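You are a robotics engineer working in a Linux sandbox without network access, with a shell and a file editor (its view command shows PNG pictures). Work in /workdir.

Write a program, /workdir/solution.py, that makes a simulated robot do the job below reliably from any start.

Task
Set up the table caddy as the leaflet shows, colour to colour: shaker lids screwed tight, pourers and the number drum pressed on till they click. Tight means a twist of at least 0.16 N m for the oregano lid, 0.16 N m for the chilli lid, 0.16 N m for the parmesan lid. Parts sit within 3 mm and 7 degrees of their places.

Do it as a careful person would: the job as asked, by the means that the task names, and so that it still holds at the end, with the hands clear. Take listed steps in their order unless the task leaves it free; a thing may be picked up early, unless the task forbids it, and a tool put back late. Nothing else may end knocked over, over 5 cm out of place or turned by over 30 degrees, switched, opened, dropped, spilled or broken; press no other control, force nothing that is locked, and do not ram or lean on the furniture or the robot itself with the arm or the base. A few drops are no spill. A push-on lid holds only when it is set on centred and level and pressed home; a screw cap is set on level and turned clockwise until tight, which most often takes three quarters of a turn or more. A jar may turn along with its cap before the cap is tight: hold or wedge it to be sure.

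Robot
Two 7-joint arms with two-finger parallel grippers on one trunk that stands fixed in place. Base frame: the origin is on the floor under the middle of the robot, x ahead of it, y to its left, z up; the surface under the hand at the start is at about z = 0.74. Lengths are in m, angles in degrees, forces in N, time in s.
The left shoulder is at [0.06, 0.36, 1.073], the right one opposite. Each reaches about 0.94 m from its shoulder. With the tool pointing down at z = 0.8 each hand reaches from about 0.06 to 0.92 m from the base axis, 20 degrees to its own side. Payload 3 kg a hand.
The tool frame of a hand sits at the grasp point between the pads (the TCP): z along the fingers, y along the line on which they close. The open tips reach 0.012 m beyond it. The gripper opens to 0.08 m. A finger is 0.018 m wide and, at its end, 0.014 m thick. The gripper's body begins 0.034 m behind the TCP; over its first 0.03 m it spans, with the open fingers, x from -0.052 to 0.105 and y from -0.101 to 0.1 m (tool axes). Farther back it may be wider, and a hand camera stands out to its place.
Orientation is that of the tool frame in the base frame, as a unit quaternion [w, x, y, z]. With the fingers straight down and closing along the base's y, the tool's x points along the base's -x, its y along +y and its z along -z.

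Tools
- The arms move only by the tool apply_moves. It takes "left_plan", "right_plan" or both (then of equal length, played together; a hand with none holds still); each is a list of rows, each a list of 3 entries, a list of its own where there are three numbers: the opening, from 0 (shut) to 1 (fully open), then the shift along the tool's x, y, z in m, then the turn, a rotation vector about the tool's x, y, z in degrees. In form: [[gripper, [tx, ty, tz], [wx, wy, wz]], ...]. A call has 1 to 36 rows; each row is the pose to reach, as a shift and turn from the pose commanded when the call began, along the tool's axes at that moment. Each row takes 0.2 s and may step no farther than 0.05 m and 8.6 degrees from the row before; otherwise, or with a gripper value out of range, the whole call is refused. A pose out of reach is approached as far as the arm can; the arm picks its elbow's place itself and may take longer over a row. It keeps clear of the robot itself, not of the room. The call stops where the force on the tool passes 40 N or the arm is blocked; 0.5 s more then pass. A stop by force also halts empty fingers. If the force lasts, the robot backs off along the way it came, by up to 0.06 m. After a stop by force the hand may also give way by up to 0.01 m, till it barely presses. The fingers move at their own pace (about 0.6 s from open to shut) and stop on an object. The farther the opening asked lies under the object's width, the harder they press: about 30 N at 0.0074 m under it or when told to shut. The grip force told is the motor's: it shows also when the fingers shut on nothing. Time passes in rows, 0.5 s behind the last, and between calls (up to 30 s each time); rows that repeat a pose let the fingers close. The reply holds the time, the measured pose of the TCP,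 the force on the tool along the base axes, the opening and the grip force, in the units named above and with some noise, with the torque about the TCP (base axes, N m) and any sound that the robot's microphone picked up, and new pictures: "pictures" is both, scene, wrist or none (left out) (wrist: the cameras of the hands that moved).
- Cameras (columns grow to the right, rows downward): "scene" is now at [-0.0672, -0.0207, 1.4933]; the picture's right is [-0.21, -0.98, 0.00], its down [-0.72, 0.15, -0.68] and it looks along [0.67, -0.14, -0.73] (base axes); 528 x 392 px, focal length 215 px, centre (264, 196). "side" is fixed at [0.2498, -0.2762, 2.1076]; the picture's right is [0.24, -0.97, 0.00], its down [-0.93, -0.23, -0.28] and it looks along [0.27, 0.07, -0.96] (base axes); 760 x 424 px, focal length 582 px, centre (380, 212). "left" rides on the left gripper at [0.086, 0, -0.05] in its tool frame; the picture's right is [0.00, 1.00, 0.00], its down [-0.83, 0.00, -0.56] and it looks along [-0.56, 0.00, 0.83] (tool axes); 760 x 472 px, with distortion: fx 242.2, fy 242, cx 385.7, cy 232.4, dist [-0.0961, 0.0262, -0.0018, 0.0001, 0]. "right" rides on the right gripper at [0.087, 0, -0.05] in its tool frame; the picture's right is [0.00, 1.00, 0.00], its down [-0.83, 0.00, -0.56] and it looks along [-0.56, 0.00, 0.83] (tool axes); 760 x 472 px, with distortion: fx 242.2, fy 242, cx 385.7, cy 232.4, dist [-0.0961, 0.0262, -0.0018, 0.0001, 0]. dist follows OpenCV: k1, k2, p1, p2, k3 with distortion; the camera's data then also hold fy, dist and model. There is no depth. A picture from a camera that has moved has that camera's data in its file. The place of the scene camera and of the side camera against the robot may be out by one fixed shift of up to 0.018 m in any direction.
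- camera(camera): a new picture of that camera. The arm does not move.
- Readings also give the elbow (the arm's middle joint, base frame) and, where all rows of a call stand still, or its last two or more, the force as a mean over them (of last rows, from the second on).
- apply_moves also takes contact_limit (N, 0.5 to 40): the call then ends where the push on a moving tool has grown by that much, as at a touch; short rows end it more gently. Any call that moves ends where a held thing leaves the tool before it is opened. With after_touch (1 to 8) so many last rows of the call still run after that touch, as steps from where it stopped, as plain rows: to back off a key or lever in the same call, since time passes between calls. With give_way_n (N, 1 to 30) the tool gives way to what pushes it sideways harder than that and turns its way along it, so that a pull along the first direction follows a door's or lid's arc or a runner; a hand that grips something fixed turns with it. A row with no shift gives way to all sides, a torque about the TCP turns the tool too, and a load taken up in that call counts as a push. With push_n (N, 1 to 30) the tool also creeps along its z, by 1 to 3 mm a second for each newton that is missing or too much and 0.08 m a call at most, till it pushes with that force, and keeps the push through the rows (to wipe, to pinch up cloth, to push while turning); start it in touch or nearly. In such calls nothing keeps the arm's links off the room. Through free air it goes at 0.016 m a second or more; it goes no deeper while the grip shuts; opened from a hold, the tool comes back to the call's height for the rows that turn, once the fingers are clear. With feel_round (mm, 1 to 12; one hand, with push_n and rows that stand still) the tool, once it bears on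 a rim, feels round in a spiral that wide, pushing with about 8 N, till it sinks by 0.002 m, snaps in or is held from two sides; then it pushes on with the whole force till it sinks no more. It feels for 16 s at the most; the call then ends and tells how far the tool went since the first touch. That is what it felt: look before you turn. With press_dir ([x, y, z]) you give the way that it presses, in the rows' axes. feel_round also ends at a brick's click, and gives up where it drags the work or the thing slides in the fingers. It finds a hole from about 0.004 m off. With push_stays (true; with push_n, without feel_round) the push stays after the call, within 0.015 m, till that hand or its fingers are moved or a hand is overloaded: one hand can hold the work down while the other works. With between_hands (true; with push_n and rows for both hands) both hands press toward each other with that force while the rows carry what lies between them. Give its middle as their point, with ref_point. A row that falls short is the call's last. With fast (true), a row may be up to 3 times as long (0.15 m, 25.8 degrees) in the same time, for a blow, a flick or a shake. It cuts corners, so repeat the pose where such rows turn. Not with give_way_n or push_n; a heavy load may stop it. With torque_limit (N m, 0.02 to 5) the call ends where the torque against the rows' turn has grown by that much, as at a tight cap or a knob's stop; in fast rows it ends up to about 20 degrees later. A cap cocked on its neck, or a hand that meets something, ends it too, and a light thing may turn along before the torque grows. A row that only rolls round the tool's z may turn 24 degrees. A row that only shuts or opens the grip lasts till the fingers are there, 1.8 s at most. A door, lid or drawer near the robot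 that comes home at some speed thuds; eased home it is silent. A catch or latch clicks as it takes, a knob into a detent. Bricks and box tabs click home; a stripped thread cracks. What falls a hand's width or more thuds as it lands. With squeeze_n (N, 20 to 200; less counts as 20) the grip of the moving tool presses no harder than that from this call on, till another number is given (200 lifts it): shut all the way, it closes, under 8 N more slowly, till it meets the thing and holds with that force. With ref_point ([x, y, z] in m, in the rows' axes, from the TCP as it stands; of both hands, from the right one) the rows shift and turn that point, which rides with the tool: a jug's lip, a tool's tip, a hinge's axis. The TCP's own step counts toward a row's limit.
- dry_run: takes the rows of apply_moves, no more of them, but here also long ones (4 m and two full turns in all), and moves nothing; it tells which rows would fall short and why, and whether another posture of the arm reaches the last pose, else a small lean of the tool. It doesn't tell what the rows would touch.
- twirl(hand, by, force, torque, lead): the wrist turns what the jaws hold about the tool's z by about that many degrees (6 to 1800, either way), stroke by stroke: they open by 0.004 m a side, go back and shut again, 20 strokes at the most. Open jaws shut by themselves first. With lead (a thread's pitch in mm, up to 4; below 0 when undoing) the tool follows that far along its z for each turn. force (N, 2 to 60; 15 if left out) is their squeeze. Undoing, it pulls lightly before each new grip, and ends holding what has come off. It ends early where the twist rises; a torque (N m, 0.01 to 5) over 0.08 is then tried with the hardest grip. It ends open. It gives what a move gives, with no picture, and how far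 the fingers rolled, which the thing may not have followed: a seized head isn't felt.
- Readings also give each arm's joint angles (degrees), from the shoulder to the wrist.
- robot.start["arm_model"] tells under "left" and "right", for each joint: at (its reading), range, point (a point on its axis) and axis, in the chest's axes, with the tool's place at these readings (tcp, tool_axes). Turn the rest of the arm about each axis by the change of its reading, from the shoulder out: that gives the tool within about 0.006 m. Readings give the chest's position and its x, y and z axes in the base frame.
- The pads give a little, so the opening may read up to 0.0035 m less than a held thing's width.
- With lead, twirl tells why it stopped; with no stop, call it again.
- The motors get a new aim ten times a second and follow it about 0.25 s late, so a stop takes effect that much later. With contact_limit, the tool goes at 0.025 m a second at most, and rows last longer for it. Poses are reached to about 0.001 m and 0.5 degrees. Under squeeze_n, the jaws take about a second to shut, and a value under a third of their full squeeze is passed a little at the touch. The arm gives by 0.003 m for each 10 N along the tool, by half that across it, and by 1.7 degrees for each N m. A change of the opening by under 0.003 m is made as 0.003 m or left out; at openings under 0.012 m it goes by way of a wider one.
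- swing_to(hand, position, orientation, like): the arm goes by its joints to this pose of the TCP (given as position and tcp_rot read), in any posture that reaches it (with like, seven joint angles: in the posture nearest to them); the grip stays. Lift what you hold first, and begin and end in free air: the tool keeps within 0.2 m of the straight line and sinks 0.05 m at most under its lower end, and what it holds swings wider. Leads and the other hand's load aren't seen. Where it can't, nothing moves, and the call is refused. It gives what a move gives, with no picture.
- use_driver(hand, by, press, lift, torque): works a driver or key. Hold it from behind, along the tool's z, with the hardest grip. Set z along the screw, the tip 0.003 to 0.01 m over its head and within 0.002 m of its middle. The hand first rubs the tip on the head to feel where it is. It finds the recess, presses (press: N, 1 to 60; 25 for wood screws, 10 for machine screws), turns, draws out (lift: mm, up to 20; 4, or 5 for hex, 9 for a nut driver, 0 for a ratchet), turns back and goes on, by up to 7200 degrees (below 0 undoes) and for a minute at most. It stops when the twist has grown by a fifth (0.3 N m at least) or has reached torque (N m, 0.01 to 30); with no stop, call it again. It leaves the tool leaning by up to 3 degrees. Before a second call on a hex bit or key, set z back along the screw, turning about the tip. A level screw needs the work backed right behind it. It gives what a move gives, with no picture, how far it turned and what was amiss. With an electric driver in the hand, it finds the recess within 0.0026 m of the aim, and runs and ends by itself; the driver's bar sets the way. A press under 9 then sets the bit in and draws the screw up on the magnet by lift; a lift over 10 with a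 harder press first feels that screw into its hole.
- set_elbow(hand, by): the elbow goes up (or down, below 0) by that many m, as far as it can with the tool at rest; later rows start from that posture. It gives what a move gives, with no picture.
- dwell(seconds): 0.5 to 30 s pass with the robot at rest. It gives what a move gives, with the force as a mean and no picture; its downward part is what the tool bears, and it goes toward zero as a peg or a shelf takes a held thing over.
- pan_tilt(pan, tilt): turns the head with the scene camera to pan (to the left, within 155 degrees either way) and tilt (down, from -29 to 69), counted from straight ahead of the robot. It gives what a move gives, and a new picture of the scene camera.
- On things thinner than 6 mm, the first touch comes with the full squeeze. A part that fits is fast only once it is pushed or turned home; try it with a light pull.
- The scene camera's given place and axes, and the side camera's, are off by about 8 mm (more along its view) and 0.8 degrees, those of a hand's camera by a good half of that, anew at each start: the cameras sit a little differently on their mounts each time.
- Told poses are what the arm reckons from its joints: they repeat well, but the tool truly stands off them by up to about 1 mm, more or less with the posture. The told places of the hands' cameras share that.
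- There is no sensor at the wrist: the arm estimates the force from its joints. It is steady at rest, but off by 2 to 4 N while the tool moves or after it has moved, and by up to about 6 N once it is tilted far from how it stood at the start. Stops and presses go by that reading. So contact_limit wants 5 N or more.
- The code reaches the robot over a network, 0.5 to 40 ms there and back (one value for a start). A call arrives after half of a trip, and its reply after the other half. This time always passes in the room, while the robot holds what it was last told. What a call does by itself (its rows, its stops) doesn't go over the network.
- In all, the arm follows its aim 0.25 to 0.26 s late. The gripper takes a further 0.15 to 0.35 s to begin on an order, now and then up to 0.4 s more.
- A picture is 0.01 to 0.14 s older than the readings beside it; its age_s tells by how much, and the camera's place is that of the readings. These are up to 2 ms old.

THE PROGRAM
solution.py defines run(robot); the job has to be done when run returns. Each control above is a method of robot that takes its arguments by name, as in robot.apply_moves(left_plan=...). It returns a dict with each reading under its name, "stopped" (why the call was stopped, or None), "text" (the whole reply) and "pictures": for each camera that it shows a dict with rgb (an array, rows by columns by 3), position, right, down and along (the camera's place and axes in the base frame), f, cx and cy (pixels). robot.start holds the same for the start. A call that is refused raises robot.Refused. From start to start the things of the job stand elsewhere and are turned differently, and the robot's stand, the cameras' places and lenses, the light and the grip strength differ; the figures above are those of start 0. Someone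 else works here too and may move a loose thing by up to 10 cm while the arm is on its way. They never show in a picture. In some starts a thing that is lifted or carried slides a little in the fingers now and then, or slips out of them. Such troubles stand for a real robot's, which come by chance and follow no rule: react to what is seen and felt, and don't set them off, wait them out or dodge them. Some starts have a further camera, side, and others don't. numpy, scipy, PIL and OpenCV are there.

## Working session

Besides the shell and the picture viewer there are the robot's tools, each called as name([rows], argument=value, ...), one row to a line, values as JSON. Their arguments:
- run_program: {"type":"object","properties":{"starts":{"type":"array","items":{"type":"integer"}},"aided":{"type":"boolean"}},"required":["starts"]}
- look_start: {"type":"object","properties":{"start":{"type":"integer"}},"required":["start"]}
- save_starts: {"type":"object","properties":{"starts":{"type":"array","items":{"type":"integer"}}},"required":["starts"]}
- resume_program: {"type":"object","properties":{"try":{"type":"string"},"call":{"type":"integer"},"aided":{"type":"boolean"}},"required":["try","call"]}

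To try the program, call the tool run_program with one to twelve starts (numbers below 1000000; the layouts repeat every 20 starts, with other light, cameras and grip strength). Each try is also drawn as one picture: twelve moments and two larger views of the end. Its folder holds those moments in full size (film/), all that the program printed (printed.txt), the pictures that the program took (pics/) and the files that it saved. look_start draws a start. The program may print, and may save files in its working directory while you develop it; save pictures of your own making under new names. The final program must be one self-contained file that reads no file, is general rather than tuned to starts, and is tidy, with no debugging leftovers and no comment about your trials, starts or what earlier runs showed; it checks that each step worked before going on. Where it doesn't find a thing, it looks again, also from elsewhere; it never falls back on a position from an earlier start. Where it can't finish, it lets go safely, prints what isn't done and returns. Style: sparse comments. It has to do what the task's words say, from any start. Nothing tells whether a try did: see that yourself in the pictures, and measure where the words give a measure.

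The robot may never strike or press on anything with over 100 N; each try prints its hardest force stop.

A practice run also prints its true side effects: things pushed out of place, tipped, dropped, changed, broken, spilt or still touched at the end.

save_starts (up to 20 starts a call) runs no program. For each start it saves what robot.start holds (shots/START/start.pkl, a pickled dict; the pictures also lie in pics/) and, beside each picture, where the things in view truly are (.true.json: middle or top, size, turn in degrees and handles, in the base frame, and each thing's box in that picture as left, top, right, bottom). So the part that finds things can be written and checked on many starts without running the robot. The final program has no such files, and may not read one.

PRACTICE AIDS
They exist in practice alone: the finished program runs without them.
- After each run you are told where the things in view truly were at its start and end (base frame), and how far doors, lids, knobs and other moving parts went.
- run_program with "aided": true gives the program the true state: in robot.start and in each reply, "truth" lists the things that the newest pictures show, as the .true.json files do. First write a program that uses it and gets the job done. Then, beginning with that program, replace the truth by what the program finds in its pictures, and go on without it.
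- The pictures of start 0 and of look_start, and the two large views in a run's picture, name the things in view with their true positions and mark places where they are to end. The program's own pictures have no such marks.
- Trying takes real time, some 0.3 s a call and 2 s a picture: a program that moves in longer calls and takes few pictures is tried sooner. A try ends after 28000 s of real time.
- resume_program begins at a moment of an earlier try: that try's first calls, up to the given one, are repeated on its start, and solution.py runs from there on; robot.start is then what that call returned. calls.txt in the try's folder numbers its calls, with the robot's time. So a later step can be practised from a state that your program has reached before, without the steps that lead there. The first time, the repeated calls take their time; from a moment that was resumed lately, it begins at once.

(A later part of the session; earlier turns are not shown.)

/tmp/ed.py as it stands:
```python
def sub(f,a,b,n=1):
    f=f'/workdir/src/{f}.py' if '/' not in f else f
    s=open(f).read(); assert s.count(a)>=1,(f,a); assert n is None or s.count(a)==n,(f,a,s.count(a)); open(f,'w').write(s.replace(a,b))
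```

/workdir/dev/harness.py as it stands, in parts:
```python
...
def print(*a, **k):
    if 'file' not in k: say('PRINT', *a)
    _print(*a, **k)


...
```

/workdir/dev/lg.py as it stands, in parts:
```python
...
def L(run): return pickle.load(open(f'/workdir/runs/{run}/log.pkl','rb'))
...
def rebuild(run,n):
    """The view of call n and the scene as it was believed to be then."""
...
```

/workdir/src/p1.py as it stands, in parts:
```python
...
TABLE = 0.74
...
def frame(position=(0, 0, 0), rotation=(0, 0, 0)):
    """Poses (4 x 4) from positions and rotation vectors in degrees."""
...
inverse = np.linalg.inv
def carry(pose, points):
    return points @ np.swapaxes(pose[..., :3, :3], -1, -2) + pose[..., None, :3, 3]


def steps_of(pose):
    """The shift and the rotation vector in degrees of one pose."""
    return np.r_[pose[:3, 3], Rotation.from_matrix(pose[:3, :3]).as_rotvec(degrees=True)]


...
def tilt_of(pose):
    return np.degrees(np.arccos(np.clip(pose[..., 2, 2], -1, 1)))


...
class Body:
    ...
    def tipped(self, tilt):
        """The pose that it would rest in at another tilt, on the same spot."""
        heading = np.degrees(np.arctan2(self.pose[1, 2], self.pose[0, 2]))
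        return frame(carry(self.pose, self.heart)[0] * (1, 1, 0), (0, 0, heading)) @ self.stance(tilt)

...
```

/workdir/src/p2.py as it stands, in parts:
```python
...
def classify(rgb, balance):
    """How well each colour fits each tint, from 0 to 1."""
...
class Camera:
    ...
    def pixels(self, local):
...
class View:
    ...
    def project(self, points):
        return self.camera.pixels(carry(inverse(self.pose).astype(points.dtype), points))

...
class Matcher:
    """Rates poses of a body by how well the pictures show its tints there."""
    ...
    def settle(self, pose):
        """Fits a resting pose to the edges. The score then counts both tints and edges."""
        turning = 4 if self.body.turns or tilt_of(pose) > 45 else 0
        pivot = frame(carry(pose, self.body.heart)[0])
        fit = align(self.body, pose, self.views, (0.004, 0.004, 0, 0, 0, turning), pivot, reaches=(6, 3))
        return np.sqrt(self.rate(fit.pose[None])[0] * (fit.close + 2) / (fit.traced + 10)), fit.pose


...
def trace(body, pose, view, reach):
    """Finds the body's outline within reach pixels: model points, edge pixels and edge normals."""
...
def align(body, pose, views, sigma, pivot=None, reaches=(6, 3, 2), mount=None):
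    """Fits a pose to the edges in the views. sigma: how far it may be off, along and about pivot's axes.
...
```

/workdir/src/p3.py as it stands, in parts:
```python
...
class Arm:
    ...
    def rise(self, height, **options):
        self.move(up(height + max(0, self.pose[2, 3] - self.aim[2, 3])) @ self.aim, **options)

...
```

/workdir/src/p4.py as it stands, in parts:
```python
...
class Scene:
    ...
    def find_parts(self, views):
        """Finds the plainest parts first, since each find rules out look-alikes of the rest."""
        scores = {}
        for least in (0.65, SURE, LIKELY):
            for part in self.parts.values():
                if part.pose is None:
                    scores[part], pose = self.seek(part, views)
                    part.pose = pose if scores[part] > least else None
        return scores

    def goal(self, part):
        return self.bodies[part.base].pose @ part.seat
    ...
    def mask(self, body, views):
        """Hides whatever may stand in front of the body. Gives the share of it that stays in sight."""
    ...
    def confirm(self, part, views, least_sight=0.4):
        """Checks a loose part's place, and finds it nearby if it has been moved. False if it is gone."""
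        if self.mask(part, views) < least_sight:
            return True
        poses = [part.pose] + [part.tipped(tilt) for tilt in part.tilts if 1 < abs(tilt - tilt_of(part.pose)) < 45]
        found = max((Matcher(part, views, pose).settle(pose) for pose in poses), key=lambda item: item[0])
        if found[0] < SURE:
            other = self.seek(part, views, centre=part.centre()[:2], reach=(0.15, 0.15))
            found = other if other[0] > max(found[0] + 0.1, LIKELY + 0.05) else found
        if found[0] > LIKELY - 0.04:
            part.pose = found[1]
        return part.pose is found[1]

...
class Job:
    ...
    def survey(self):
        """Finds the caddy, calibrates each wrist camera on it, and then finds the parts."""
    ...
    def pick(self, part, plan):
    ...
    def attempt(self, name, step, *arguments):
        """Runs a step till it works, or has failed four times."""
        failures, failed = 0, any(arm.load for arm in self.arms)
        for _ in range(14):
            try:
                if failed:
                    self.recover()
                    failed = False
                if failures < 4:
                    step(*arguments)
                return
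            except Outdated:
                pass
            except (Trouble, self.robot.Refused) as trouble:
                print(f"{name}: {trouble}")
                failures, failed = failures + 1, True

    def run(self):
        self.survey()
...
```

```bash
cd /workdir; cat > /tmp/e1.py <<'E'
exec(open('/tmp/ed.py').read())
sub('p4','''        poses = [part.pose] + [part.tipped(tilt) for tilt in part.tilts if 1 < abs(tilt - tilt_of(part.pose)) < 45]
        found = max((Matcher(part, views, pose).settle(pose) for pose in poses), key=lambda item: item[0])
''','''        found = Matcher(part, views, part.pose).settle(part.pose)
        for pose in [part.tipped(tilt) for tilt in part.tilts if 1 < abs(tilt - tilt_of(part.pose)) < 45]:
            other = Matcher(part, views, pose).settle(pose)
            found = other if other[0] > found[0] + 0.04 else found
''')
sub('p4','''        part.pose = pose
        arm.rise(clear)
''','''        part.pose = pose
        part.tilts = {*part.tilts, round(tilt_of(pose))}
        arm.rise(clear)
''')
sub('p4','''                failures, failed = failures + 1, True
''','''                failures, failed = failures + 1, True
        print(f"{name}: things keep turning up elsewhere")
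''')
E
python3 /tmp/e1.py; grep -E "=====|lower|survey|grasp|caddy [01]|cruet [01]|shaker [01]|post [01]" runs/020_start21/dev.txt | cut -c1-190 | head -120
```

```text
[33 67s] survey taca [0.2 0.6 0. ]; le [ 1.7  0.2 -0.5]; nabu [-1.2  1.   0.5]; orli [-0.2  2.3  0. ]; chli [-4.   0.9  0. ]; pali [-0.4  2.4  0. ]; oicr [-1.3 -0.4 -0. ]; vicr [ 0.4  1.  -0
[33 67s] ===== oil cruet
[43 82s]   grasp [-0.9  0.2 -0. ] tilt 0.1/0 seen 0.85/88 [-1.  -0.   1.5 -0.   0.5 -0. ]
[46 84s]    caddy 1.00/529 moved [ 0.3 -0.5 -0.3] [ 0.4  0.1 -0.3] tilt 0.0/0
[48 86s]    caddy 0.97/971 moved [-0.1  0.2 -0.8] [ 0.3  0.3 -1.1] tilt 0.0/0
[50 89s]   lower h=1.2 stop dev [ 0.5 -0.4] F [ 0.1  0.  -1.6] true off x -1.2 y 0.6 z 0.813 tilt 0
[52 91s] ===== vinegar cruet
[62 101s]   grasp [-0.2  0.6 -0.1] tilt 0.1/0 seen 0.74/88 [-0.5  0.1  1.2  0.   0.5  0. ]
[65 104s]    caddy 1.00/168 moved [-0.3 -0.8  0. ] [-0.  -0.5 -1. ] tilt 0.0/0
[67 105s]    caddy 0.81/272 moved [-0.3  0.9 -0.5] [-0.3  0.3 -1.4] tilt 0.0/0
[67 105s]    caddy 0.81/273 moved [-0.6  1.  -0.3] [-0.6  0.5 -1.3] tilt 0.0/0
[69 108s]   lower h=1.2 stop dev [ 0.  -0.5] F [ 0.3 -0.6 -1.3] true off x -0.7 y -0.6 z 0.813 tilt 0
[71 110s] ===== oil pourer
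[82 124s]   grasp [ 0.2 -0.  -0. ] tilt 90.1/90 seen 0.55/31 [ 0.5 -0.   0.4 -0.  -0.7  0. ]
[86 130s]    caddy 1.00/184 moved [-0.2 -1.6  0.6] [-0.5 -1.3 -0.4] tilt 0.0/0
[88 131s]    caddy 0.93/427 moved [ 0.2 -0.3  0.1] [-0.3 -1.6 -0.3] tilt 0.0/0
[88 131s]    cruet 0.11/76 moved [0. 0. 0.] [-1.4 -1.3 -0.3] tilt 0.0/0
[90 134s]   lower h=1.9 stop dev [1.3 1.1] F [-1.7 -0.1  1.5] true off x 0.0 y 0.0 z 0.892 tilt 0
[93 139s] ===== vinegar pourer
[104 154s]   grasp [-0.6 -1.2  0.4] tilt 0.2/0 seen 0.51/156 [-0.2  0.3  0.8  0.   0.4 -0. ]
[109 162s]   lower h=0.1 stop dev [0.2 0.5] F [ 0.6 -0.1  0.5] true off x -212.0 y 96.1 z 0.783 tilt 0
[111 164s] ===== vinegar pourer
[121 177s]   grasp [-0.3  0.2 -0. ] tilt 90.1/90 seen 0.47/32 [-0.2  0.1  0.5  0.  -1.2  0. ]
[125 184s]    caddy 0.51/136 moved [-0.9  0.4  0.3] [-2.2 -1.1  0.1] tilt 0.0/0
[125 184s]    caddy 0.83/138 moved [-2.7  2.1  0. ] [-4.   0.6 -0.3] tilt 0.0/0
[127 185s]    caddy 0.91/169 moved [-0.1 -0.1 -0.1] [-4.1  0.4 -0.4] tilt 0.0/0
[127 185s]    cruet 0.02/47 moved [-0.  0.  0.] [-3.9  0.  -0.4] tilt 0.0/0
[129 187s]   lower h=12.4 stop dev [0.3 0.4] F [ 2.7 -1.6  3.4] true off x -1.3 y 2.9 z 0.904 tilt 0
[131 188s]    caddy 0.91/89 moved [ 0.4 -0.1 -0.1] [-3.7  0.3 -0.5] tilt 0.0/0
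[131 188s]    cruet 0.00/50 moved [0. 0. 0.] [-3.4 -0.1 -0.5] tilt 0.0/0
[133 190s]   lower h=12.3 stop dev [ 0.  -0.2] F [ 1.9 -1.8  3.1] true off x -2.3 y 2.8 z 0.904 tilt 0
[135 191s]    caddy 0.92/77 moved [0.1 0.1 0.1] [-3.6  0.4 -0.4] tilt 0.0/0
[135 191s]    cruet 0.00/49 moved [0. 0. 0.] [-3.2  0.  -0.4] tilt 0.0/0
[137 194s]   lower h=12.0 stop dev [ 0.8 -0.1] F [ 1.9 -0.7  1.7] true off x 0.8 y 2.1 z 0.904 tilt 0
[139 194s]    caddy 0.94/94 moved [ 0.  -0.1 -0.1] [-3.5  0.4 -0.5] tilt 0.0/0
[139 194s]    cruet 0.12/50 moved [0.1 0.1 0. ] [-3.1  0.  -0.5] tilt 0.0/0
[141 197s]   lower h=12.2 stop dev [0.5 0.5] F [ 3.2 -0.2  2.4] true off x -2.1 y 0.8 z 0.904 tilt 0
[143 198s]    caddy 0.94/77 moved [-0.2  0.1 -0. ] [-3.7  0.4 -0.5] tilt 0.0/0
[143 198s]    cruet 0.00/50 moved [0.1 0.  0. ] [-3.3  0.1 -0.5] tilt 0.0/0
[145 200s]   lower h=12.3 stop dev [0.7 0.5] F [ 2.1 -1.3  2.9] true off x -2.4 y 3.8 z 0.904 tilt 0
[147 201s]    caddy 0.96/83 moved [0.  0.  0.1] [-3.7  0.4 -0.4] tilt 0.0/0
[147 201s]    cruet 0.00/49 moved [0. 0. 0.] [-3.3  0.1 -0.4] tilt 0.0/0
[149 204s]   lower h=0.7 stop dev [ 0.8 -0.2] F [ 3.6 -1.2  2.8] true off x -0.1 y 1.0 z 0.892 tilt 0
[152 209s] ===== napkin bundle
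[162 223s]   grasp [-1.1  0.1  0.5] tilt 0.1/0 seen 0.65/119 [ 0.  -0.  -0.1  0.   0.2  0. ]
[165 226s]    caddy 0.94/327 moved [ 2.2 -0.6 -0.1] [-1.5 -0.2 -0.5] tilt 0.0/0
[167 227s]    caddy 0.88/590 moved [ 0.6  0.  -0. ] [-0.9 -0.2 -0.5] tilt 0.0/0
[169 230s]   lower h=0.7 stop dev [0.2 0.5] F [-0.3  1.6  1.1] true off x -1.1 y 0.2 z 0.791 tilt 0
[171 233s] ===== number post
[183 249s]   grasp [-0.   0.8  0.1] tilt 90.2/90 seen 0.87/119 [-0.7 -0.3  0.4 -0.  -0.8  0. ]
[186 254s]    caddy 0.38/8 moved [-0.  0. -0.] [-0.9 -0.2 -0.5] tilt 0.0/0
[188 256s]    caddy 0.56/133 moved [ 0.3 -0.2 -0.2] [-0.6 -0.4 -0.7] tilt 0.0/0
[188 256s]    caddy 0.80/132 moved [ 0.9  0.2 -0.3] [-0.   0.  -0.8] tilt 0.0/0
[190 259s]   lower h=-0.8 stop dev [-0.3 -0.2] F [ 0.1 -0.9  1.7] true off x 0.0 y 0.4 z 0.819 tilt 0
[192 262s] ===== number drum
[205 280s]   grasp [ 0.1 -1.3 -0. ] tilt 0.1/0 seen 0.23/66 [-1.1 -0.   1.3 -0.   0.2 -0. ]
[208 284s]    caddy 0.71/230 moved [-1.3  1.2  0.2] [-1.3  1.2 -0.6] tilt 0.0/0
[208 284s]    caddy 0.94/231 moved [-2.5  1.4  0. ] [-2.5  1.4 -0.8] tilt 0.0/0
[210 286s]    caddy 0.92/459 moved [ 0.  -0.1  0.1] [-2.5  1.3 -0.7] tilt 0.0/0
[210 286s]    post 0.18/310 moved [ 0. -0.  0.] [-2.4  0.7 -0.7] tilt 0.1/0
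[212 288s]   lower h=2.2 stop dev [ 1.4 -0.1] F [0.1 0.9 0.4] true off x -0.7 y 0.7 z 0.899 tilt 0
[215 294s] ===== chilli shaker
[225 305s]   grasp [-2.1  0.  -0.1] tilt 0.1/0 seen 0.88/104 [-0.2  0.8  1.1  0.  -0.4  0. ]
[228 308s]    caddy 0.89/231 moved [ 1.3  0.6 -0.1] [-1.1  1.9 -0.8] tilt 0.0/0
[230 310s]    caddy 0.89/435 moved [ 0.2  0.2 -0.4] [-1.   2.  -1.2] tilt 0.0/0
[232 312s]   lower h=18.3 stop dev [ 0.5 -0.3] F [-2.9  0.3 -0.2] true off x -1.1 y 2.1 z 0.803 tilt 1
[234 313s]    caddy 0.93/227 moved [-0.6 -0.4 -0.2] [-1.6  1.6 -1.2] tilt 0.0/0
[236 315s]   lower h=18.1 stop dev [ 0.4 -0.1] F [-1.6  1.6 -0.7] true off x -2.1 y 2.3 z 0.803 tilt 1
[238 316s]    caddy 0.87/227 moved [-0.   0.1 -0.3] [-1.6  1.7 -1.3] tilt 0.0/0
[240 318s]   lower h=16.9 stop dev [ 0.9 -0.9] F [-2.8 -1.1 -0.9] true off x 0.8 y 1.6 z 0.802 tilt 2
[242 319s]    caddy 0.94/225 moved [-0.   0.4 -0.1] [-1.6  2.1 -1.1] tilt 0.0/0
[244 322s]   lower h=1.1 stop dev [-0.1  0.4] F [-3.2  0.6  0.1] true off x -0.1 y 1.8 z 0.786 tilt 1
[246 325s] ===== parmesan shaker
[256 338s]   grasp [-0.1 -1.3 -0.3] tilt 0.0/0 seen 0.79/104 [ 0.2  0.8  0.4  0.  -0.4 -0. ]
[259 342s]    caddy 0.97/119 moved [-0.3 -0.2  0. ] [-1.9  1.8 -1. ] tilt 0.0/0
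[261 344s]    caddy 0.71/224 moved [-0.2 -0.3  0.3] [-2.1  1.5 -0.7] tilt 0.0/0
[261 344s]    caddy 0.71/223 moved [-0.2 -0.4  0.3] [-2.2  1.5 -0.7] tilt 0.0/0
[263 347s]   lower h=1.2 stop dev [ 0.3 -0.9] F [-0.6 -0.7  0.3] true off x -0.2 y 1.8 z 0.786 tilt 1
[265 349s] ===== oregano shaker
[276 363s]   grasp [-1.2  0.8 -0.1] tilt 0.1/0 seen 0.87/107 [-0.5  0.   0.6  0.  -0.2  0. ]
[279 366s]    caddy 0.35/94 moved [ 0.1 -0.5  0.1] [-2.   1.  -0.6] tilt 0.0/0
[279 366s]    caddy 1.00/93 moved [ 2.  -1.7  0. ] [-0.1 -0.2 -0.7] tilt 0.0/0
[281 367s]    caddy 0.86/106 moved [-0.1  0.  -0. ] [-0.2 -0.2 -0.7] tilt 0.0/0
[283 369s]   lower h=16.1 stop dev [0.1 0.4] F [-1.3  0.4 -0.4] true off x -0.8 y 0.7 z 0.802 tilt 0
[285 370s]    caddy 0.98/45 moved [-0.1  0.5 -0.1] [-0.3  0.3 -0.8] tilt 0.0/0
[287 372s]   lower h=17.5 stop dev [-0.3 -0.1] F [1.3 1.3 0.1] true off x -2.2 y 0.7 z 0.803 tilt 1
[289 373s]    caddy 0.98/45 moved [-0.   0.2  0. ] [-0.4  0.5 -0.8] tilt 0.0/0
[291 376s]   lower h=0.7 stop dev [-0.1 -0.2] F [-0.5 -0.4  1.6] true off x 0.6 y 0.7 z 0.786 tilt 1
[293 378s] ===== chilli lid
[304 392s]   grasp [-2.3  1.  -0. ] tilt 0.1/0 seen 0.55/56 [ 0.2  0.   0.6  0.   0.4 -0. ]
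[307 397s]    caddy 0.75/91 moved [-0.1  0.6 -0.1] [-0.4  1.1 -0.9] tilt 0.0/0
[307 397s]    caddy 1.00/91 moved [ 0.5  1.2 -0.1] [ 0.1  1.7 -0.9] tilt 0.0/0
[309 398s]    caddy 0.90/145 moved [-0.  -0.  -0.1] [ 0.1  1.7 -1.1] tilt 0.0/0
[309 398s]    shaker 0.42/178 moved [-0.2  0.1  0. ] [-0.1  0.7 -1. ] tilt 0.0/0
[311 400s]   lower h=6.6 stop dev [0.  0.2] F [-1.7  1.6 -0.6] true off x -1.7 y 1.1 z 0.831 tilt 3
[313 401s]    caddy 0.91/55 moved [-0.2 -0.2 -0.1] [-0.1  1.4 -1.1] tilt 0.0/0
[313 401s]    shaker 0.73/107 moved [-0.1  0.3  0. ] [-0.4  0.8 -1. ] tilt 0.0/0
[315 404s]   lower h=5.8 stop dev [0.3 0.1] F [-0.7  1.1  0.4] true off x -2.5 y 1.7 z 0.83 tilt 7
[317 404s]    caddy 0.98/53 moved [-0.1 -0.  -0.2] [-0.2  1.4 -1.2] tilt 0.0/0
[317 404s]    shaker 0.66/107 moved [-0.   0.3  0. ] [-0.5  1.1 -1. ] tilt 0.0/0
[319 407s]   lower h=5.1 stop dev [-0.5 -0.3] F [-1.8  1.3 -0.5] true off x -0.3 y 1.4 z 0.829 tilt 5
[326 416s]    caddy 0.61/23 moved [0.  0.2 0.1] [-0.2  1.7 -0.9] tilt 0.0/0
[368 494s]    caddy 1.00/113 moved [-0.2 -0.8  0.1] [-0.4 -0.1 -0.9] tilt 0.0/0
[368 494s] ===== parmesan lid
[379 509s]   grasp [-0.8 -0.  -0. ] tilt 0.2/0 seen 0.42/57 [-0.5 -0.   0.3  0.  -1.9 -0. ]
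[382 512s]    caddy 0.87/79 moved [0.9 0.2 0.1] [ 0.5  0.1 -0.8] tilt 0.0/0
[384 514s]    caddy 0.91/160 moved [ 0.1  0.1 -0.1] [ 0.6  0.2 -0.9] tilt 0.0/0
[384 514s]    shaker 0.48/191 moved [-0.4  0.3  0. ] [ 0.7 -0.5 -0.9] tilt 0.0/0
[386 516s]   lower h=6.2 stop dev [ 0.  -0.5] F [1.9 1.3 3.3] true off x -0.2 y -1.4 z 0.831 tilt 0
[388 517s]    caddy 0.95/82 moved [-0.1  0.2 -0.1] [ 0.5  0.4 -1. ] tilt 0.0/0
[388 517s]    shaker 0.74/107 moved [-0.3  0.2  0. ] [ 0.3 -0.2 -1. ] tilt 0.0/0
[390 519s]   lower h=5.8 stop dev [-0.1 -0.1] F [ 1.2 -1.7  4.1] true off x -2.2 y -0.3 z 0.83 tilt 4
[392 520s]    caddy 0.96/81 moved [-0.1  0.1 -0.1] [ 0.4  0.4 -1.1] tilt 0.0/0
[392 520s]    shaker 0.82/109 moved [-0.2  0.1  0. ] [ 0.1 -0.1 -1. ] tilt 0.0/0
[394 523s]   lower h=3.5 stop dev [0.  0.6] F [ 1.2 -1.7  0.4] true off x 0.0 y 0.0 z 0.829 tilt 1
[401 530s]    caddy 1.00/24 moved [ 0.   0.4 -0. ] [ 0.4  0.8 -1. ] tilt 0.0/0
[444 612s]    caddy 0.59/121 moved [-0.7 -0.  -0. ] [-0.3  0.8 -1. ] tilt 0.0/0
[444 612s]    caddy 0.72/120 moved [-1.3 -0.7  0. ] [-0.9  0.1 -1. ] tilt 0.0/0
[444 612s] ===== oregano lid
[454 626s]   grasp [ 0.1  0.6 -0.1] tilt 0.2/0 seen 0.49/55 [-0.4 -0.   0.4  0.  -1.   0. ]
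```

```bash
cd /workdir; cat > /tmp/c1.py <<'E'
exec(open('/workdir/dev/lg.py').read())
for run in sys.argv[1:]:
  looks=L(run)['looks']; t0=[k for k in looks if k['phase'].startswith('seat')][0]
  stop=min([k['n'] for k in looks if k['phase'].startswith('scre')]+[9999])
  for side in ('right','left'):
    ks=[k for k in looks if k['side']==side and k['n']<stop and (k['phase'][:4] in('seat','pick') or k['phase']=='')]
    cam=None; items=[]
    mount=[k for k in looks if k['side']==side][-1]['mount']; bal=[k for k in looks if k['side']==side][-1]['balance']
    for k in ks:
        v,sc,_=rebuild(run,k['n'])
        if cam is None:
            cam=v.camera; cam.balance=bal; cube=np.stack(np.meshgrid(*[np.arange(64)*4+1.5]*3,indexing='ij'),-1).reshape(-1,3); cam.palette=(255*classify(cube,bal)).astype(np.uint8); cam.mount=mount.copy()
        v.camera=cam
        if k['phase']=='':
            for n,b in sc.bodies.items(): b.pose=t0['poses'][n]
            first=[x for x in looks if x['phase']!=''][0]
            for n,b in sc.bodies.items(): b.pose=first['poses'][n]
        sc.caddy.pose=[x for x in looks if x['phase']!=''][0]['poses']['table caddy']
        sc.mask(sc.caddy,[v]); items.append((k,v,sc))
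    pose0=items[0][2].caddy.pose
    from scipy.optimize import least_squares
    def fit(items,pose,mount,reaches):
        x=np.zeros(10); sig=np.array([.01,.01,.001,3,.006,.006,.006,.6,.6,.6])
        def place(x):
            s=x*sig; cam.mount=mount@frame(s[4:7],s[7:]); return frame(pose[:3,3])@frame(s[:3],(0,0,s[3]))@frame(-pose[:3,3])@pose
        for reach in reaches:
            p=place(x); E=[trace(sc.caddy,p,v,reach) for k,v,sc in items]
            def res(x):
                p=place(x); return np.concatenate([((v.project(carry(p,e[0]))-e[1])*e[2]).sum(1) for (k,v,sc),e in zip(items,E)]+[x])
            x=least_squares(res,x,loss='cauchy',f_scale=.5).x
        return place(x),cam.mount.copy()
    def each(pose):
        out=[]
        for k,v,sc in items:
            f=align(sc.caddy,pose,[v],(0.004,0.004,0,0,0,0),reaches=(8,4,2))
            if f.close>120: out.append((k['n'],*(f.pose-pose)[:2,3]*1e3))
        return np.array(out)
    a=each(pose0)
    p,m=fit(items,pose0,mount,(6,3,2)); b=each(p)
    print(run,side,len(items),'mount change',steps_of(inverse(mount)@m)*([1e3]*3+[1]*3),'caddy',steps_of(inverse(pose0)@p)*([1e3]*3+[1]*3))
    print('   rms before',np.sqrt((a[:,1:]**2).mean(0)).round(2),abs(a[:,1:]).max().round(1),'after',np.sqrt((b[:,1:]**2).mean(0)).round(2),abs(b[:,1:]).max().round(1))
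    if len(sys.argv)==2: print(np.round(a,1).T); print(np.round(b,1).T)
E
python3 /tmp/c1.py 020_start21 & python3 /tmp/c1.py 020_start36 020_start23 020_start26 > /tmp/o2; wait; cat /tmp/o2
```

```text
020_start21 right 43 mount change [-2.218  1.17   0.512  0.309  0.316 -0.493] caddy [ 0.705 -0.206 -0.917  0.     0.    -0.127]
   rms before [1.64 1.76] 3.8 after [0.4 0.6] 2.2
[[  3.    5.    7.    9.   11.   13.   15.   97.  100.  155.  165.  167.  208.  210.  218.  228. ]
 [  3.8   0.8   2.9  -0.8  -0.6   0.1  -1.9   0.5   0.3   0.1   0.2   1.3  -1.2  -1.1  -3.3  -0.3]
 [ -0.7  -0.3   1.8  -0.2   0.4  -0.1  -1.2   3.7   3.4  -3.1  -0.6   0.1   0.7   0.5   2.2   2. ]]
[[  3.    5.    7.    9.   11.   13.   15.   97.  100.  155.  165.  167.  208.  210.  218.  221.  228.  230.  234.  238.  242.  261. ]
 [  0.1  -0.5   0.1  -0.    0.6   0.   -1.4  -0.3  -0.6   0.3   0.1   0.4  -0.2  -0.1  -0.3   0.4  -0.2   0.1  -0.1  -0.2   0.1  -0.2]
 [  0.4   0.5  -0.   -0.2   0.6  -0.1  -0.9   2.2   0.5  -0.7  -0.2  -0.2  -0.1  -0.1  -0.   -0.3  -0.1   0.1  -0.2   0.1   0.4   0. ]]
020_start21 left 29 mount change [ 0.452  1.258 -0.896  0.131 -0.153  0.132] caddy [ 0.388 -0.108  0.147  0.     0.    -0.149]
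   rms before [0.69 1.02] 2.1 after [0.44 0.65] 1.4
[[ 18.   20.   22.   24.   26.   28.   30.   36.   39.   46.   48.   65.   75.   86.   88.  176.  179. ]
 [  0.9  -0.4   0.3  -0.3  -0.   -0.5  -1.8   1.2   0.5   0.3   0.2  -0.5   0.9  -0.5   0.2   0.3  -0.4]
 [  0.2   0.7  -1.2   0.1   0.4  -0.2   0.3  -0.    1.8  -0.5   1.1  -0.9  -2.   -2.1  -0.8   0.3   0.9]]
[[ 18.   20.   22.   24.   26.   28.   30.   36.   39.   46.   48.   65.   67.   75.   86.   88.  176.  179. ]
 [  0.5  -0.2  -1.1   0.1  -0.1   0.4  -1.2   0.1   0.1  -0.2  -0.2   0.1  -0.3  -0.1  -0.4  -0.1   0.3   0.1]
 [ -1.4   0.2  -1.3  -0.1   0.2   0.2   0.2  -0.9   0.4  -0.2   0.6  -0.2   0.9  -0.9  -0.8   0.   -0.2  -0.1]]
020_start36 right 39 mount change [ 0.739 -0.651  0.304 -0.107 -0.149  0.141] caddy [ 1.128  0.595 -0.865  0.     0.    -0.207]
   rms before [1.54 1.17] 2.7 after [0.27 0.21] 0.5
020_start36 left 35 mount change [ 0.443  0.193  0.371  0.011 -0.112  0.223] caddy [ 0.016  0.096  0.67   0.     0.    -0.229]
   rms before [1.69 0.66] 3.7 after [0.52 0.18] 1.3
020_start23 right 39 mount change [-0.225  0.212 -0.145  0.01   0.028 -0.126] caddy [-0.422 -0.007 -0.176  0.     0.    -0.293]
   rms before [0.41 0.66] 1.2 after [0.27 0.19] 1.1
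020_start23 left 21 mount change [ 0.904 -0.139  0.07  -0.032 -0.168  0.347] caddy [ 0.046  0.058 -0.234  0.     0.    -0.349]
   rms before [0.93 0.91] 1.8 after [0.17 0.24] 0.6
020_start26 right 31 mount change [ 0.549  0.457  0.61   0.065 -0.154  0.061] caddy [ 0.464  0.864 -0.524  0.     0.     0.088]
   rms before [0.99 1.42] 3.6 after [0.44 0.37] 1.2
020_start26 left 27 mount change [-0.296  0.092  0.05   0.033  0.077 -0.116] caddy [-0.227  0.14   0.044  0.     0.     0.11 ]
   rms before [0.43 0.36] 1.1 after [0.26 0.31] 1.1
```

```bash
cd /workdir; cat > /tmp/c2.py <<'E'
exec(open('/workdir/dev/lg.py').read())
from scipy.optimize import least_squares
os.makedirs('/workdir/cal',exist_ok=True)
for run in sys.argv[1:]:
  looks=L(run)['looks']; after=[x for x in looks if x['phase']!='']
  if not after: continue
  first=after[0]
  stop=min([k['n'] for k in looks if k['phase'][:4] in('scre',)]+[9999])
  if any(k['phase']=='room' for k in looks) or len(after)<20: continue
  cams={}; items=[]
  for k in looks:
    if k['n']>=stop or not(k['phase'][:4] in('seat','pick') or k['phase']==''): continue
    v,sc,_=rebuild(run,k['n']); side=k['side']
    if side not in cams:
        last=[x for x in looks if x['side']==side][-1]; cam=cams[side]=v.camera; cam.balance=last['balance']; cam.told0=k['mount'].copy()
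        cube=np.stack(np.meshgrid(*[np.arange(64)*4+1.5]*3,indexing='ij'),-1).reshape(-1,3); cam.palette=(255*classify(cube,cam.balance)).astype(np.uint8); cam.mount=last['mount'].copy(); cam.survey=cam.mount.copy()
    v.camera=cams[side]
    if k['phase']=='':
        for n,b in sc.bodies.items(): b.pose=first['poses'][n]
    sc.caddy.pose=first['poses']['table caddy']; sc.mask(sc.caddy,[v]); items.append((k,v,sc))
  pose=first['poses']['table caddy']; x=np.zeros(16); sig=np.array([.01,.01,.001,3]+[.006,.006,.006,.6,.6,.6]*2)
  def place(x):
    s=x*sig
    for i,h in enumerate(('right','left')): cams[h].mount=cams[h].survey@frame(s[4+6*i:7+6*i],s[7+6*i:10+6*i])
    return frame(pose[:3,3])@frame(s[:3],(0,0,s[3]))@frame(-pose[:3,3])@pose
  for reach in (6,3,2):
    p=place(x); E=[trace(sc.caddy,p,v,reach) for k,v,sc in items]
    def res(x):
        p=place(x); return np.concatenate([((v.project(carry(p,e[0]))-e[1])*e[2]).sum(1) for (k,v,sc),e in zip(items,E)]+[x])
    x=least_squares(res,x,loss='cauchy',f_scale=.5,max_nfev=8).x
  p=place(x); E=[trace(sc.caddy,p,v,3) for k,v,sc in items]
  pickle.dump(dict(pose=p,survey_pose=pose,cams={h:dict(c.__dict__,palette=None) for h,c in cams.items()},views=[dict(n=k['n'],phase=k['phase'],side=k['side'],hand=v.hand,edges=e) for (k,v,sc),e in zip(items,E)]),open(f'/workdir/cal/{run}.pkl','wb'))
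  print(run,*[steps_of(inverse(c.told0)@c.mount)*([1e3]*3+[1]*3) for c in cams.values()],flush=True)
E
R=($(ls runs | grep -E "^(020|017|015|014)")); python3 /tmp/c2.py ${R[@]:0:11} > /tmp/o1 & python3 /tmp/c2.py ${R[@]:11} > /tmp/o2; wait; cat /tmp/o1 /tmp/o2
```

```text
014_start0 [-3.689  5.385  8.318 -0.051  0.308 -0.258] [-4.459 -4.345 -1.816 -0.141  0.369  0.125]
014_start13 [-3.866 -0.716  3.223 -0.143  0.157  0.206] [ 0.971 -1.888  3.013 -0.374  0.09   0.305]
014_start17 [-3.751 -3.863  0.402  0.3   -0.22   0.212] [-5.211 -1.14   3.17  -0.017  0.077 -0.039]
014_start4 [-0.909 -0.847  4.032 -0.015  0.05   0.423] [-0.696 -4.83  -3.879 -0.765 -0.657  0.618]
014_start7 [ 0.017  0.522 -7.572 -0.231  0.121 -0.358] [-0.089  1.878 -3.011  0.295  0.11   0.323]
015_start0 [-3.075  5.565  8.429  0.003  0.206 -0.284] [-4.048 -4.605 -1.679 -0.2    0.324  0.184]
015_start13 [-3.518 -1.445  4.534 -0.182  0.132  0.192] [ 1.332 -3.081  3.626 -0.472  0.05   0.265]
015_start17 [-3.813 -3.57   0.246  0.297 -0.206  0.234] [-5.011 -0.89   3.078 -0.006  0.051 -0.039]
015_start2 [-2.115  1.199 -2.326 -0.474  0.291 -0.149] [  2.772  -4.105 -11.137  -0.043  -0.076  -0.16 ]
015_start4 [-1.142 -0.625  3.53  -0.034  0.069  0.439] [-0.907 -4.519 -3.913 -0.795 -0.607  0.611]
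015_start9 [-1.218 -0.742 -6.935  0.159  0.399 -0.19 ] [ 4.461  0.358 -0.32  -0.116  0.107 -0.349]
017_start0 [-3.093  5.525  8.498 -0.007  0.216 -0.267] [-4.201 -4.631 -1.537 -0.204  0.314  0.191]
017_start2 [-0.624  1.8   -3.021 -0.364  0.094 -0.132] [  2.505  -4.105 -11.065  -0.054  -0.051  -0.15 ]
017_start4 [-1.033 -0.615  3.892 -0.001  0.073  0.41 ] [-0.66  -4.418 -3.981 -0.734 -0.639  0.6  ]
017_start8 [ 0.845 -2.802  4.479 -0.188 -0.341 -0.05 ] [ 0.536 -0.025 -6.12   0.082  0.498  0.479]
017_start9 [-1.187 -0.692 -6.875  0.158  0.427 -0.16 ] [ 4.629  0.304 -0.365 -0.123  0.128 -0.39 ]
020_start21 [-7.808  0.684  8.79  -0.031  0.499 -0.431] [ 0.955 -1.064  1.027  0.138 -0.213  0.05 ]
020_start23 [ 1.779  3.326  6.037 -0.142 -0.122 -0.37 ] [ 1.457 -1.897  5.266 -0.172  0.095  0.684]
020_start25 [-0.437 -1.055 -3.657  0.594 -0.202 -0.287] [ 1.631  0.161 10.475 -0.099 -0.    -0.388]
020_start26 [ 0.295  1.536  3.595  0.463  0.149 -0.184] [ 3.828  0.313  2.766 -0.009  0.526 -0.24 ]
020_start29 [ 2.111 -1.496  9.211 -0.105 -0.07  -0.316] [-3.14   7.551  1.834  0.062 -0.139  0.404]
```

```bash
cd /workdir; cat > /tmp/c3.py <<'E'
exec(open('/workdir/dev/lg.py').read())
class Cam(Camera):
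    def __init__(s,d): s.__dict__.update(d)
def miss(cam,mount,v,pose):
    e=v['edges']; return ((cam.pixels(carry(inverse(v['hand']@mount)@pose,e[0]))-e[1])*e[2]).sum(1)
def solve(f,n,w=.15,scale=.5,it=8):
    x=np.zeros(n)
    for sc in np.geomspace(6,scale,it):
        m=f(x); J=np.stack([(f(x+1e-3*e)-m)/1e-3 for e in np.eye(n)],1); wt=w/(1+(m/sc)**2)**2
        x=x-np.linalg.solve(J.T@(wt[:,None]*J)+np.eye(n),J.T@(wt*m)+x)
    return x
def shiftxy(cam,mount,v,pose): return 4*solve(lambda x:miss(cam,mount,v,frame((*(x*.004),0))@pose),2,it=4)
def calib(D,cams,pick,sides,zs=.001,w=.15,ms=(.006,)*3+(.6,)*3):
    sig=np.array([.01,.01,zs,3]+list(ms)*len(sides)); V=[v for v in D['views'] if v['side'] in sides and pick(v)]; pose=D['pose'].copy(); pose[2,3]=TABLE
    def place(x):
        s=x*sig; return frame(pose[:3,3])@frame(s[:3],(0,0,s[3]))@frame(-pose[:3,3])@pose,{h:cams[h].told0@frame(s[4+6*i:7+6*i],s[7+6*i:10+6*i]) for i,h in enumerate(sides)}
    def f(x):
        p,m=place(x); return np.concatenate([miss(cams[v['side']],m[v['side']],v,p) for v in V])
    return place(solve(f,len(sig),w))
R={}
for f in sorted(glob.glob('/workdir/cal/*.pkl')):
    if '/014' in f and '7.pkl' not in f: continue
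    D=pickle.load(open(f,'rb')); cams={h:Cam(c) for h,c in D['cams'].items()}
    for h in cams:
        S=[v for v in D['views'] if v['phase']=='' and v['side']==h]
        for i,v in enumerate(S): v['wide']=i<len(S)-4
    seat=[v for v in D['views'] if v['phase'][:4]=='seat' and len(v['edges'][0])>100]
    close=lambda v:v['phase']=='' and not v['wide']; sv=lambda v:v['phase']==''
    C={'best':{h:c.mount for h,c in cams.items()},'survey':{h:c.survey for h,c in cams.items()}}
    C['close']={h:calib(D,cams,close,[h])[1][h] for h in cams}
    C['close w1']={h:calib(D,cams,close,[h],w=1)[1][h] for h in cams}
    C['close z0']={h:calib(D,cams,close,[h],zs=1e-5)[1][h] for h in cams}
    C['all']={h:calib(D,cams,sv,[h])[1][h] for h in cams}
    C['all z0']={h:calib(D,cams,sv,[h],zs=1e-5)[1][h] for h in cams}
    C['joint']=calib(D,cams,sv,list(cams))[1]
    C['joint z0']=calib(D,cams,sv,list(cams),zs=1e-5)[1]
    C['joint z0 w.03']=calib(D,cams,sv,list(cams),zs=1e-5,w=.03)[1]
    s=f.split('/')[-1]+f" z {(D['pose'][2,3]-TABLE)*1e3:.1f}"
    for k,m in C.items():
        e=np.array([np.linalg.norm(shiftxy(cams[v['side']],m[v['side']],v,D['pose'])) for v in seat]); R.setdefault(k,[]).extend(e); s+=f' | {k} {np.sqrt((e**2).mean()):.1f}'
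    print(s,flush=True)
for k,e in R.items(): print(k,np.sqrt(np.mean(np.square(e))).round(2),np.percentile(e,[50,90,97,100]).round(2))
E
python3 /tmp/c3.py
```

```text
014_start17.pkl z -0.3 | best 0.1 | survey 1.0 | close 0.7 | close w1 1.1 | close z0 0.7 | all 0.2 | all z0 0.2 | joint 0.3 | joint z0 0.3 | joint z0 w.03 0.2
014_start7.pkl z 0.8 | best 1.6 | survey 4.9 | close 3.6 | close w1 4.9 | close z0 3.5 | all 2.8 | all z0 2.8 | joint 2.7 | joint z0 2.4 | joint z0 w.03 2.5
015_start0.pkl z -0.2 | best 0.1 | survey 1.2 | close 0.5 | close w1 0.7 | close z0 0.6 | all 0.6 | all z0 0.6 | joint 0.5 | joint z0 0.5 | joint z0 w.03 0.5
015_start13.pkl z -1.0 | best 1.0 | survey 1.6 | close 1.4 | close w1 1.7 | close z0 1.5 | all 1.3 | all z0 1.4 | joint 1.5 | joint z0 1.6 | joint z0 w.03 1.5
015_start17.pkl z -0.1 | best 0.3 | survey 1.0 | close 0.9 | close w1 1.1 | close z0 0.9 | all 0.6 | all z0 0.5 | joint 0.5 | joint z0 0.5 | joint z0 w.03 0.4
015_start2.pkl z 0.3 | best 0.5 | survey 0.6 | close 0.6 | close w1 0.7 | close z0 0.6 | all 0.5 | all z0 0.6 | joint 0.5 | joint z0 0.6 | joint z0 w.03 0.6
015_start4.pkl z -0.7 | best 0.2 | survey 1.5 | close 1.0 | close w1 1.8 | close z0 1.0 | all 0.5 | all z0 0.5 | joint 0.6 | joint z0 0.9 | joint z0 w.03 1.0
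015_start9.pkl z -0.1 | best 0.6 | survey 1.0 | close 0.8 | close w1 1.0 | close z0 0.8 | all 0.8 | all z0 0.8 | joint 0.6 | joint z0 0.7 | joint z0 w.03 0.6
017_start0.pkl z -0.1 | best 0.3 | survey 0.9 | close 0.8 | close w1 0.6 | close z0 0.8 | all 0.4 | all z0 0.5 | joint 0.4 | joint z0 0.4 | joint z0 w.03 0.5
017_start2.pkl z 0.1 | best 0.4 | survey 0.5 | close 0.5 | close w1 0.6 | close z0 0.5 | all 0.5 | all z0 0.4 | joint 0.8 | joint z0 0.7 | joint z0 w.03 0.6
017_start4.pkl z -0.9 | best 0.3 | survey 1.3 | close 1.2 | close w1 0.5 | close z0 1.2 | all 0.7 | all z0 0.7 | joint 0.7 | joint z0 0.8 | joint z0 w.03 1.0
017_start8.pkl z -0.2 | best 0.3 | survey 0.5 | close 0.5 | close w1 0.5 | close z0 0.5 | all 0.6 | all z0 0.5 | joint 0.5 | joint z0 0.5 | joint z0 w.03 0.5
017_start9.pkl z -0.1 | best 0.4 | survey 0.6 | close 0.6 | close w1 0.7 | close z0 0.6 | all 0.6 | all z0 0.6 | joint 0.5 | joint z0 0.5 | joint z0 w.03 0.5
020_start21.pkl z -0.4 | best 0.6 | survey 1.8 | close 1.6 | close w1 1.3 | close z0 1.7 | all 1.0 | all z0 0.9 | joint 0.9 | joint z0 0.8 | joint z0 w.03 0.9
020_start23.pkl z -0.2 | best 0.3 | survey 0.9 | close 0.9 | close w1 0.6 | close z0 1.0 | all 0.5 | all z0 0.5 | joint 0.4 | joint z0 0.4 | joint z0 w.03 0.4
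020_start25.pkl z -0.1 | best 0.4 | survey 0.5 | close 0.7 | close w1 1.6 | close z0 0.7 | all 0.5 | all z0 0.4 | joint 0.4 | joint z0 0.4 | joint z0 w.03 0.4
020_start26.pkl z -0.3 | best 0.6 | survey 1.5 | close 1.6 | close w1 2.4 | close z0 1.6 | all 1.1 | all z0 1.1 | joint 1.0 | joint z0 0.9 | joint z0 w.03 1.0
020_start29.pkl z 0.2 | best 0.3 | survey 0.6 | close 0.6 | close w1 0.5 | close z0 0.5 | all 0.4 | all z0 0.4 | joint 0.4 | joint z0 0.4 | joint z0 w.03 0.4
best 0.73 [0.29 1.22 2.28 2.55]
survey 2.05 [0.81 3.51 5.89 6.43]
close 1.6 [0.73 2.94 4.47 5.04]
close w1 2.09 [0.7  4.15 5.96 6.49]
close z0 1.61 [0.73 2.91 4.46 5.03]
all 1.22 [0.55 1.92 3.71 4.18]
all z0 1.22 [0.56 1.92 3.73 4.2 ]
joint 1.19 [0.49 1.81 3.62 4.01]
joint z0 1.11 [0.55 1.81 3.28 3.63]
joint z0 w.03 1.15 [0.53 1.98 3.41 3.78]
```

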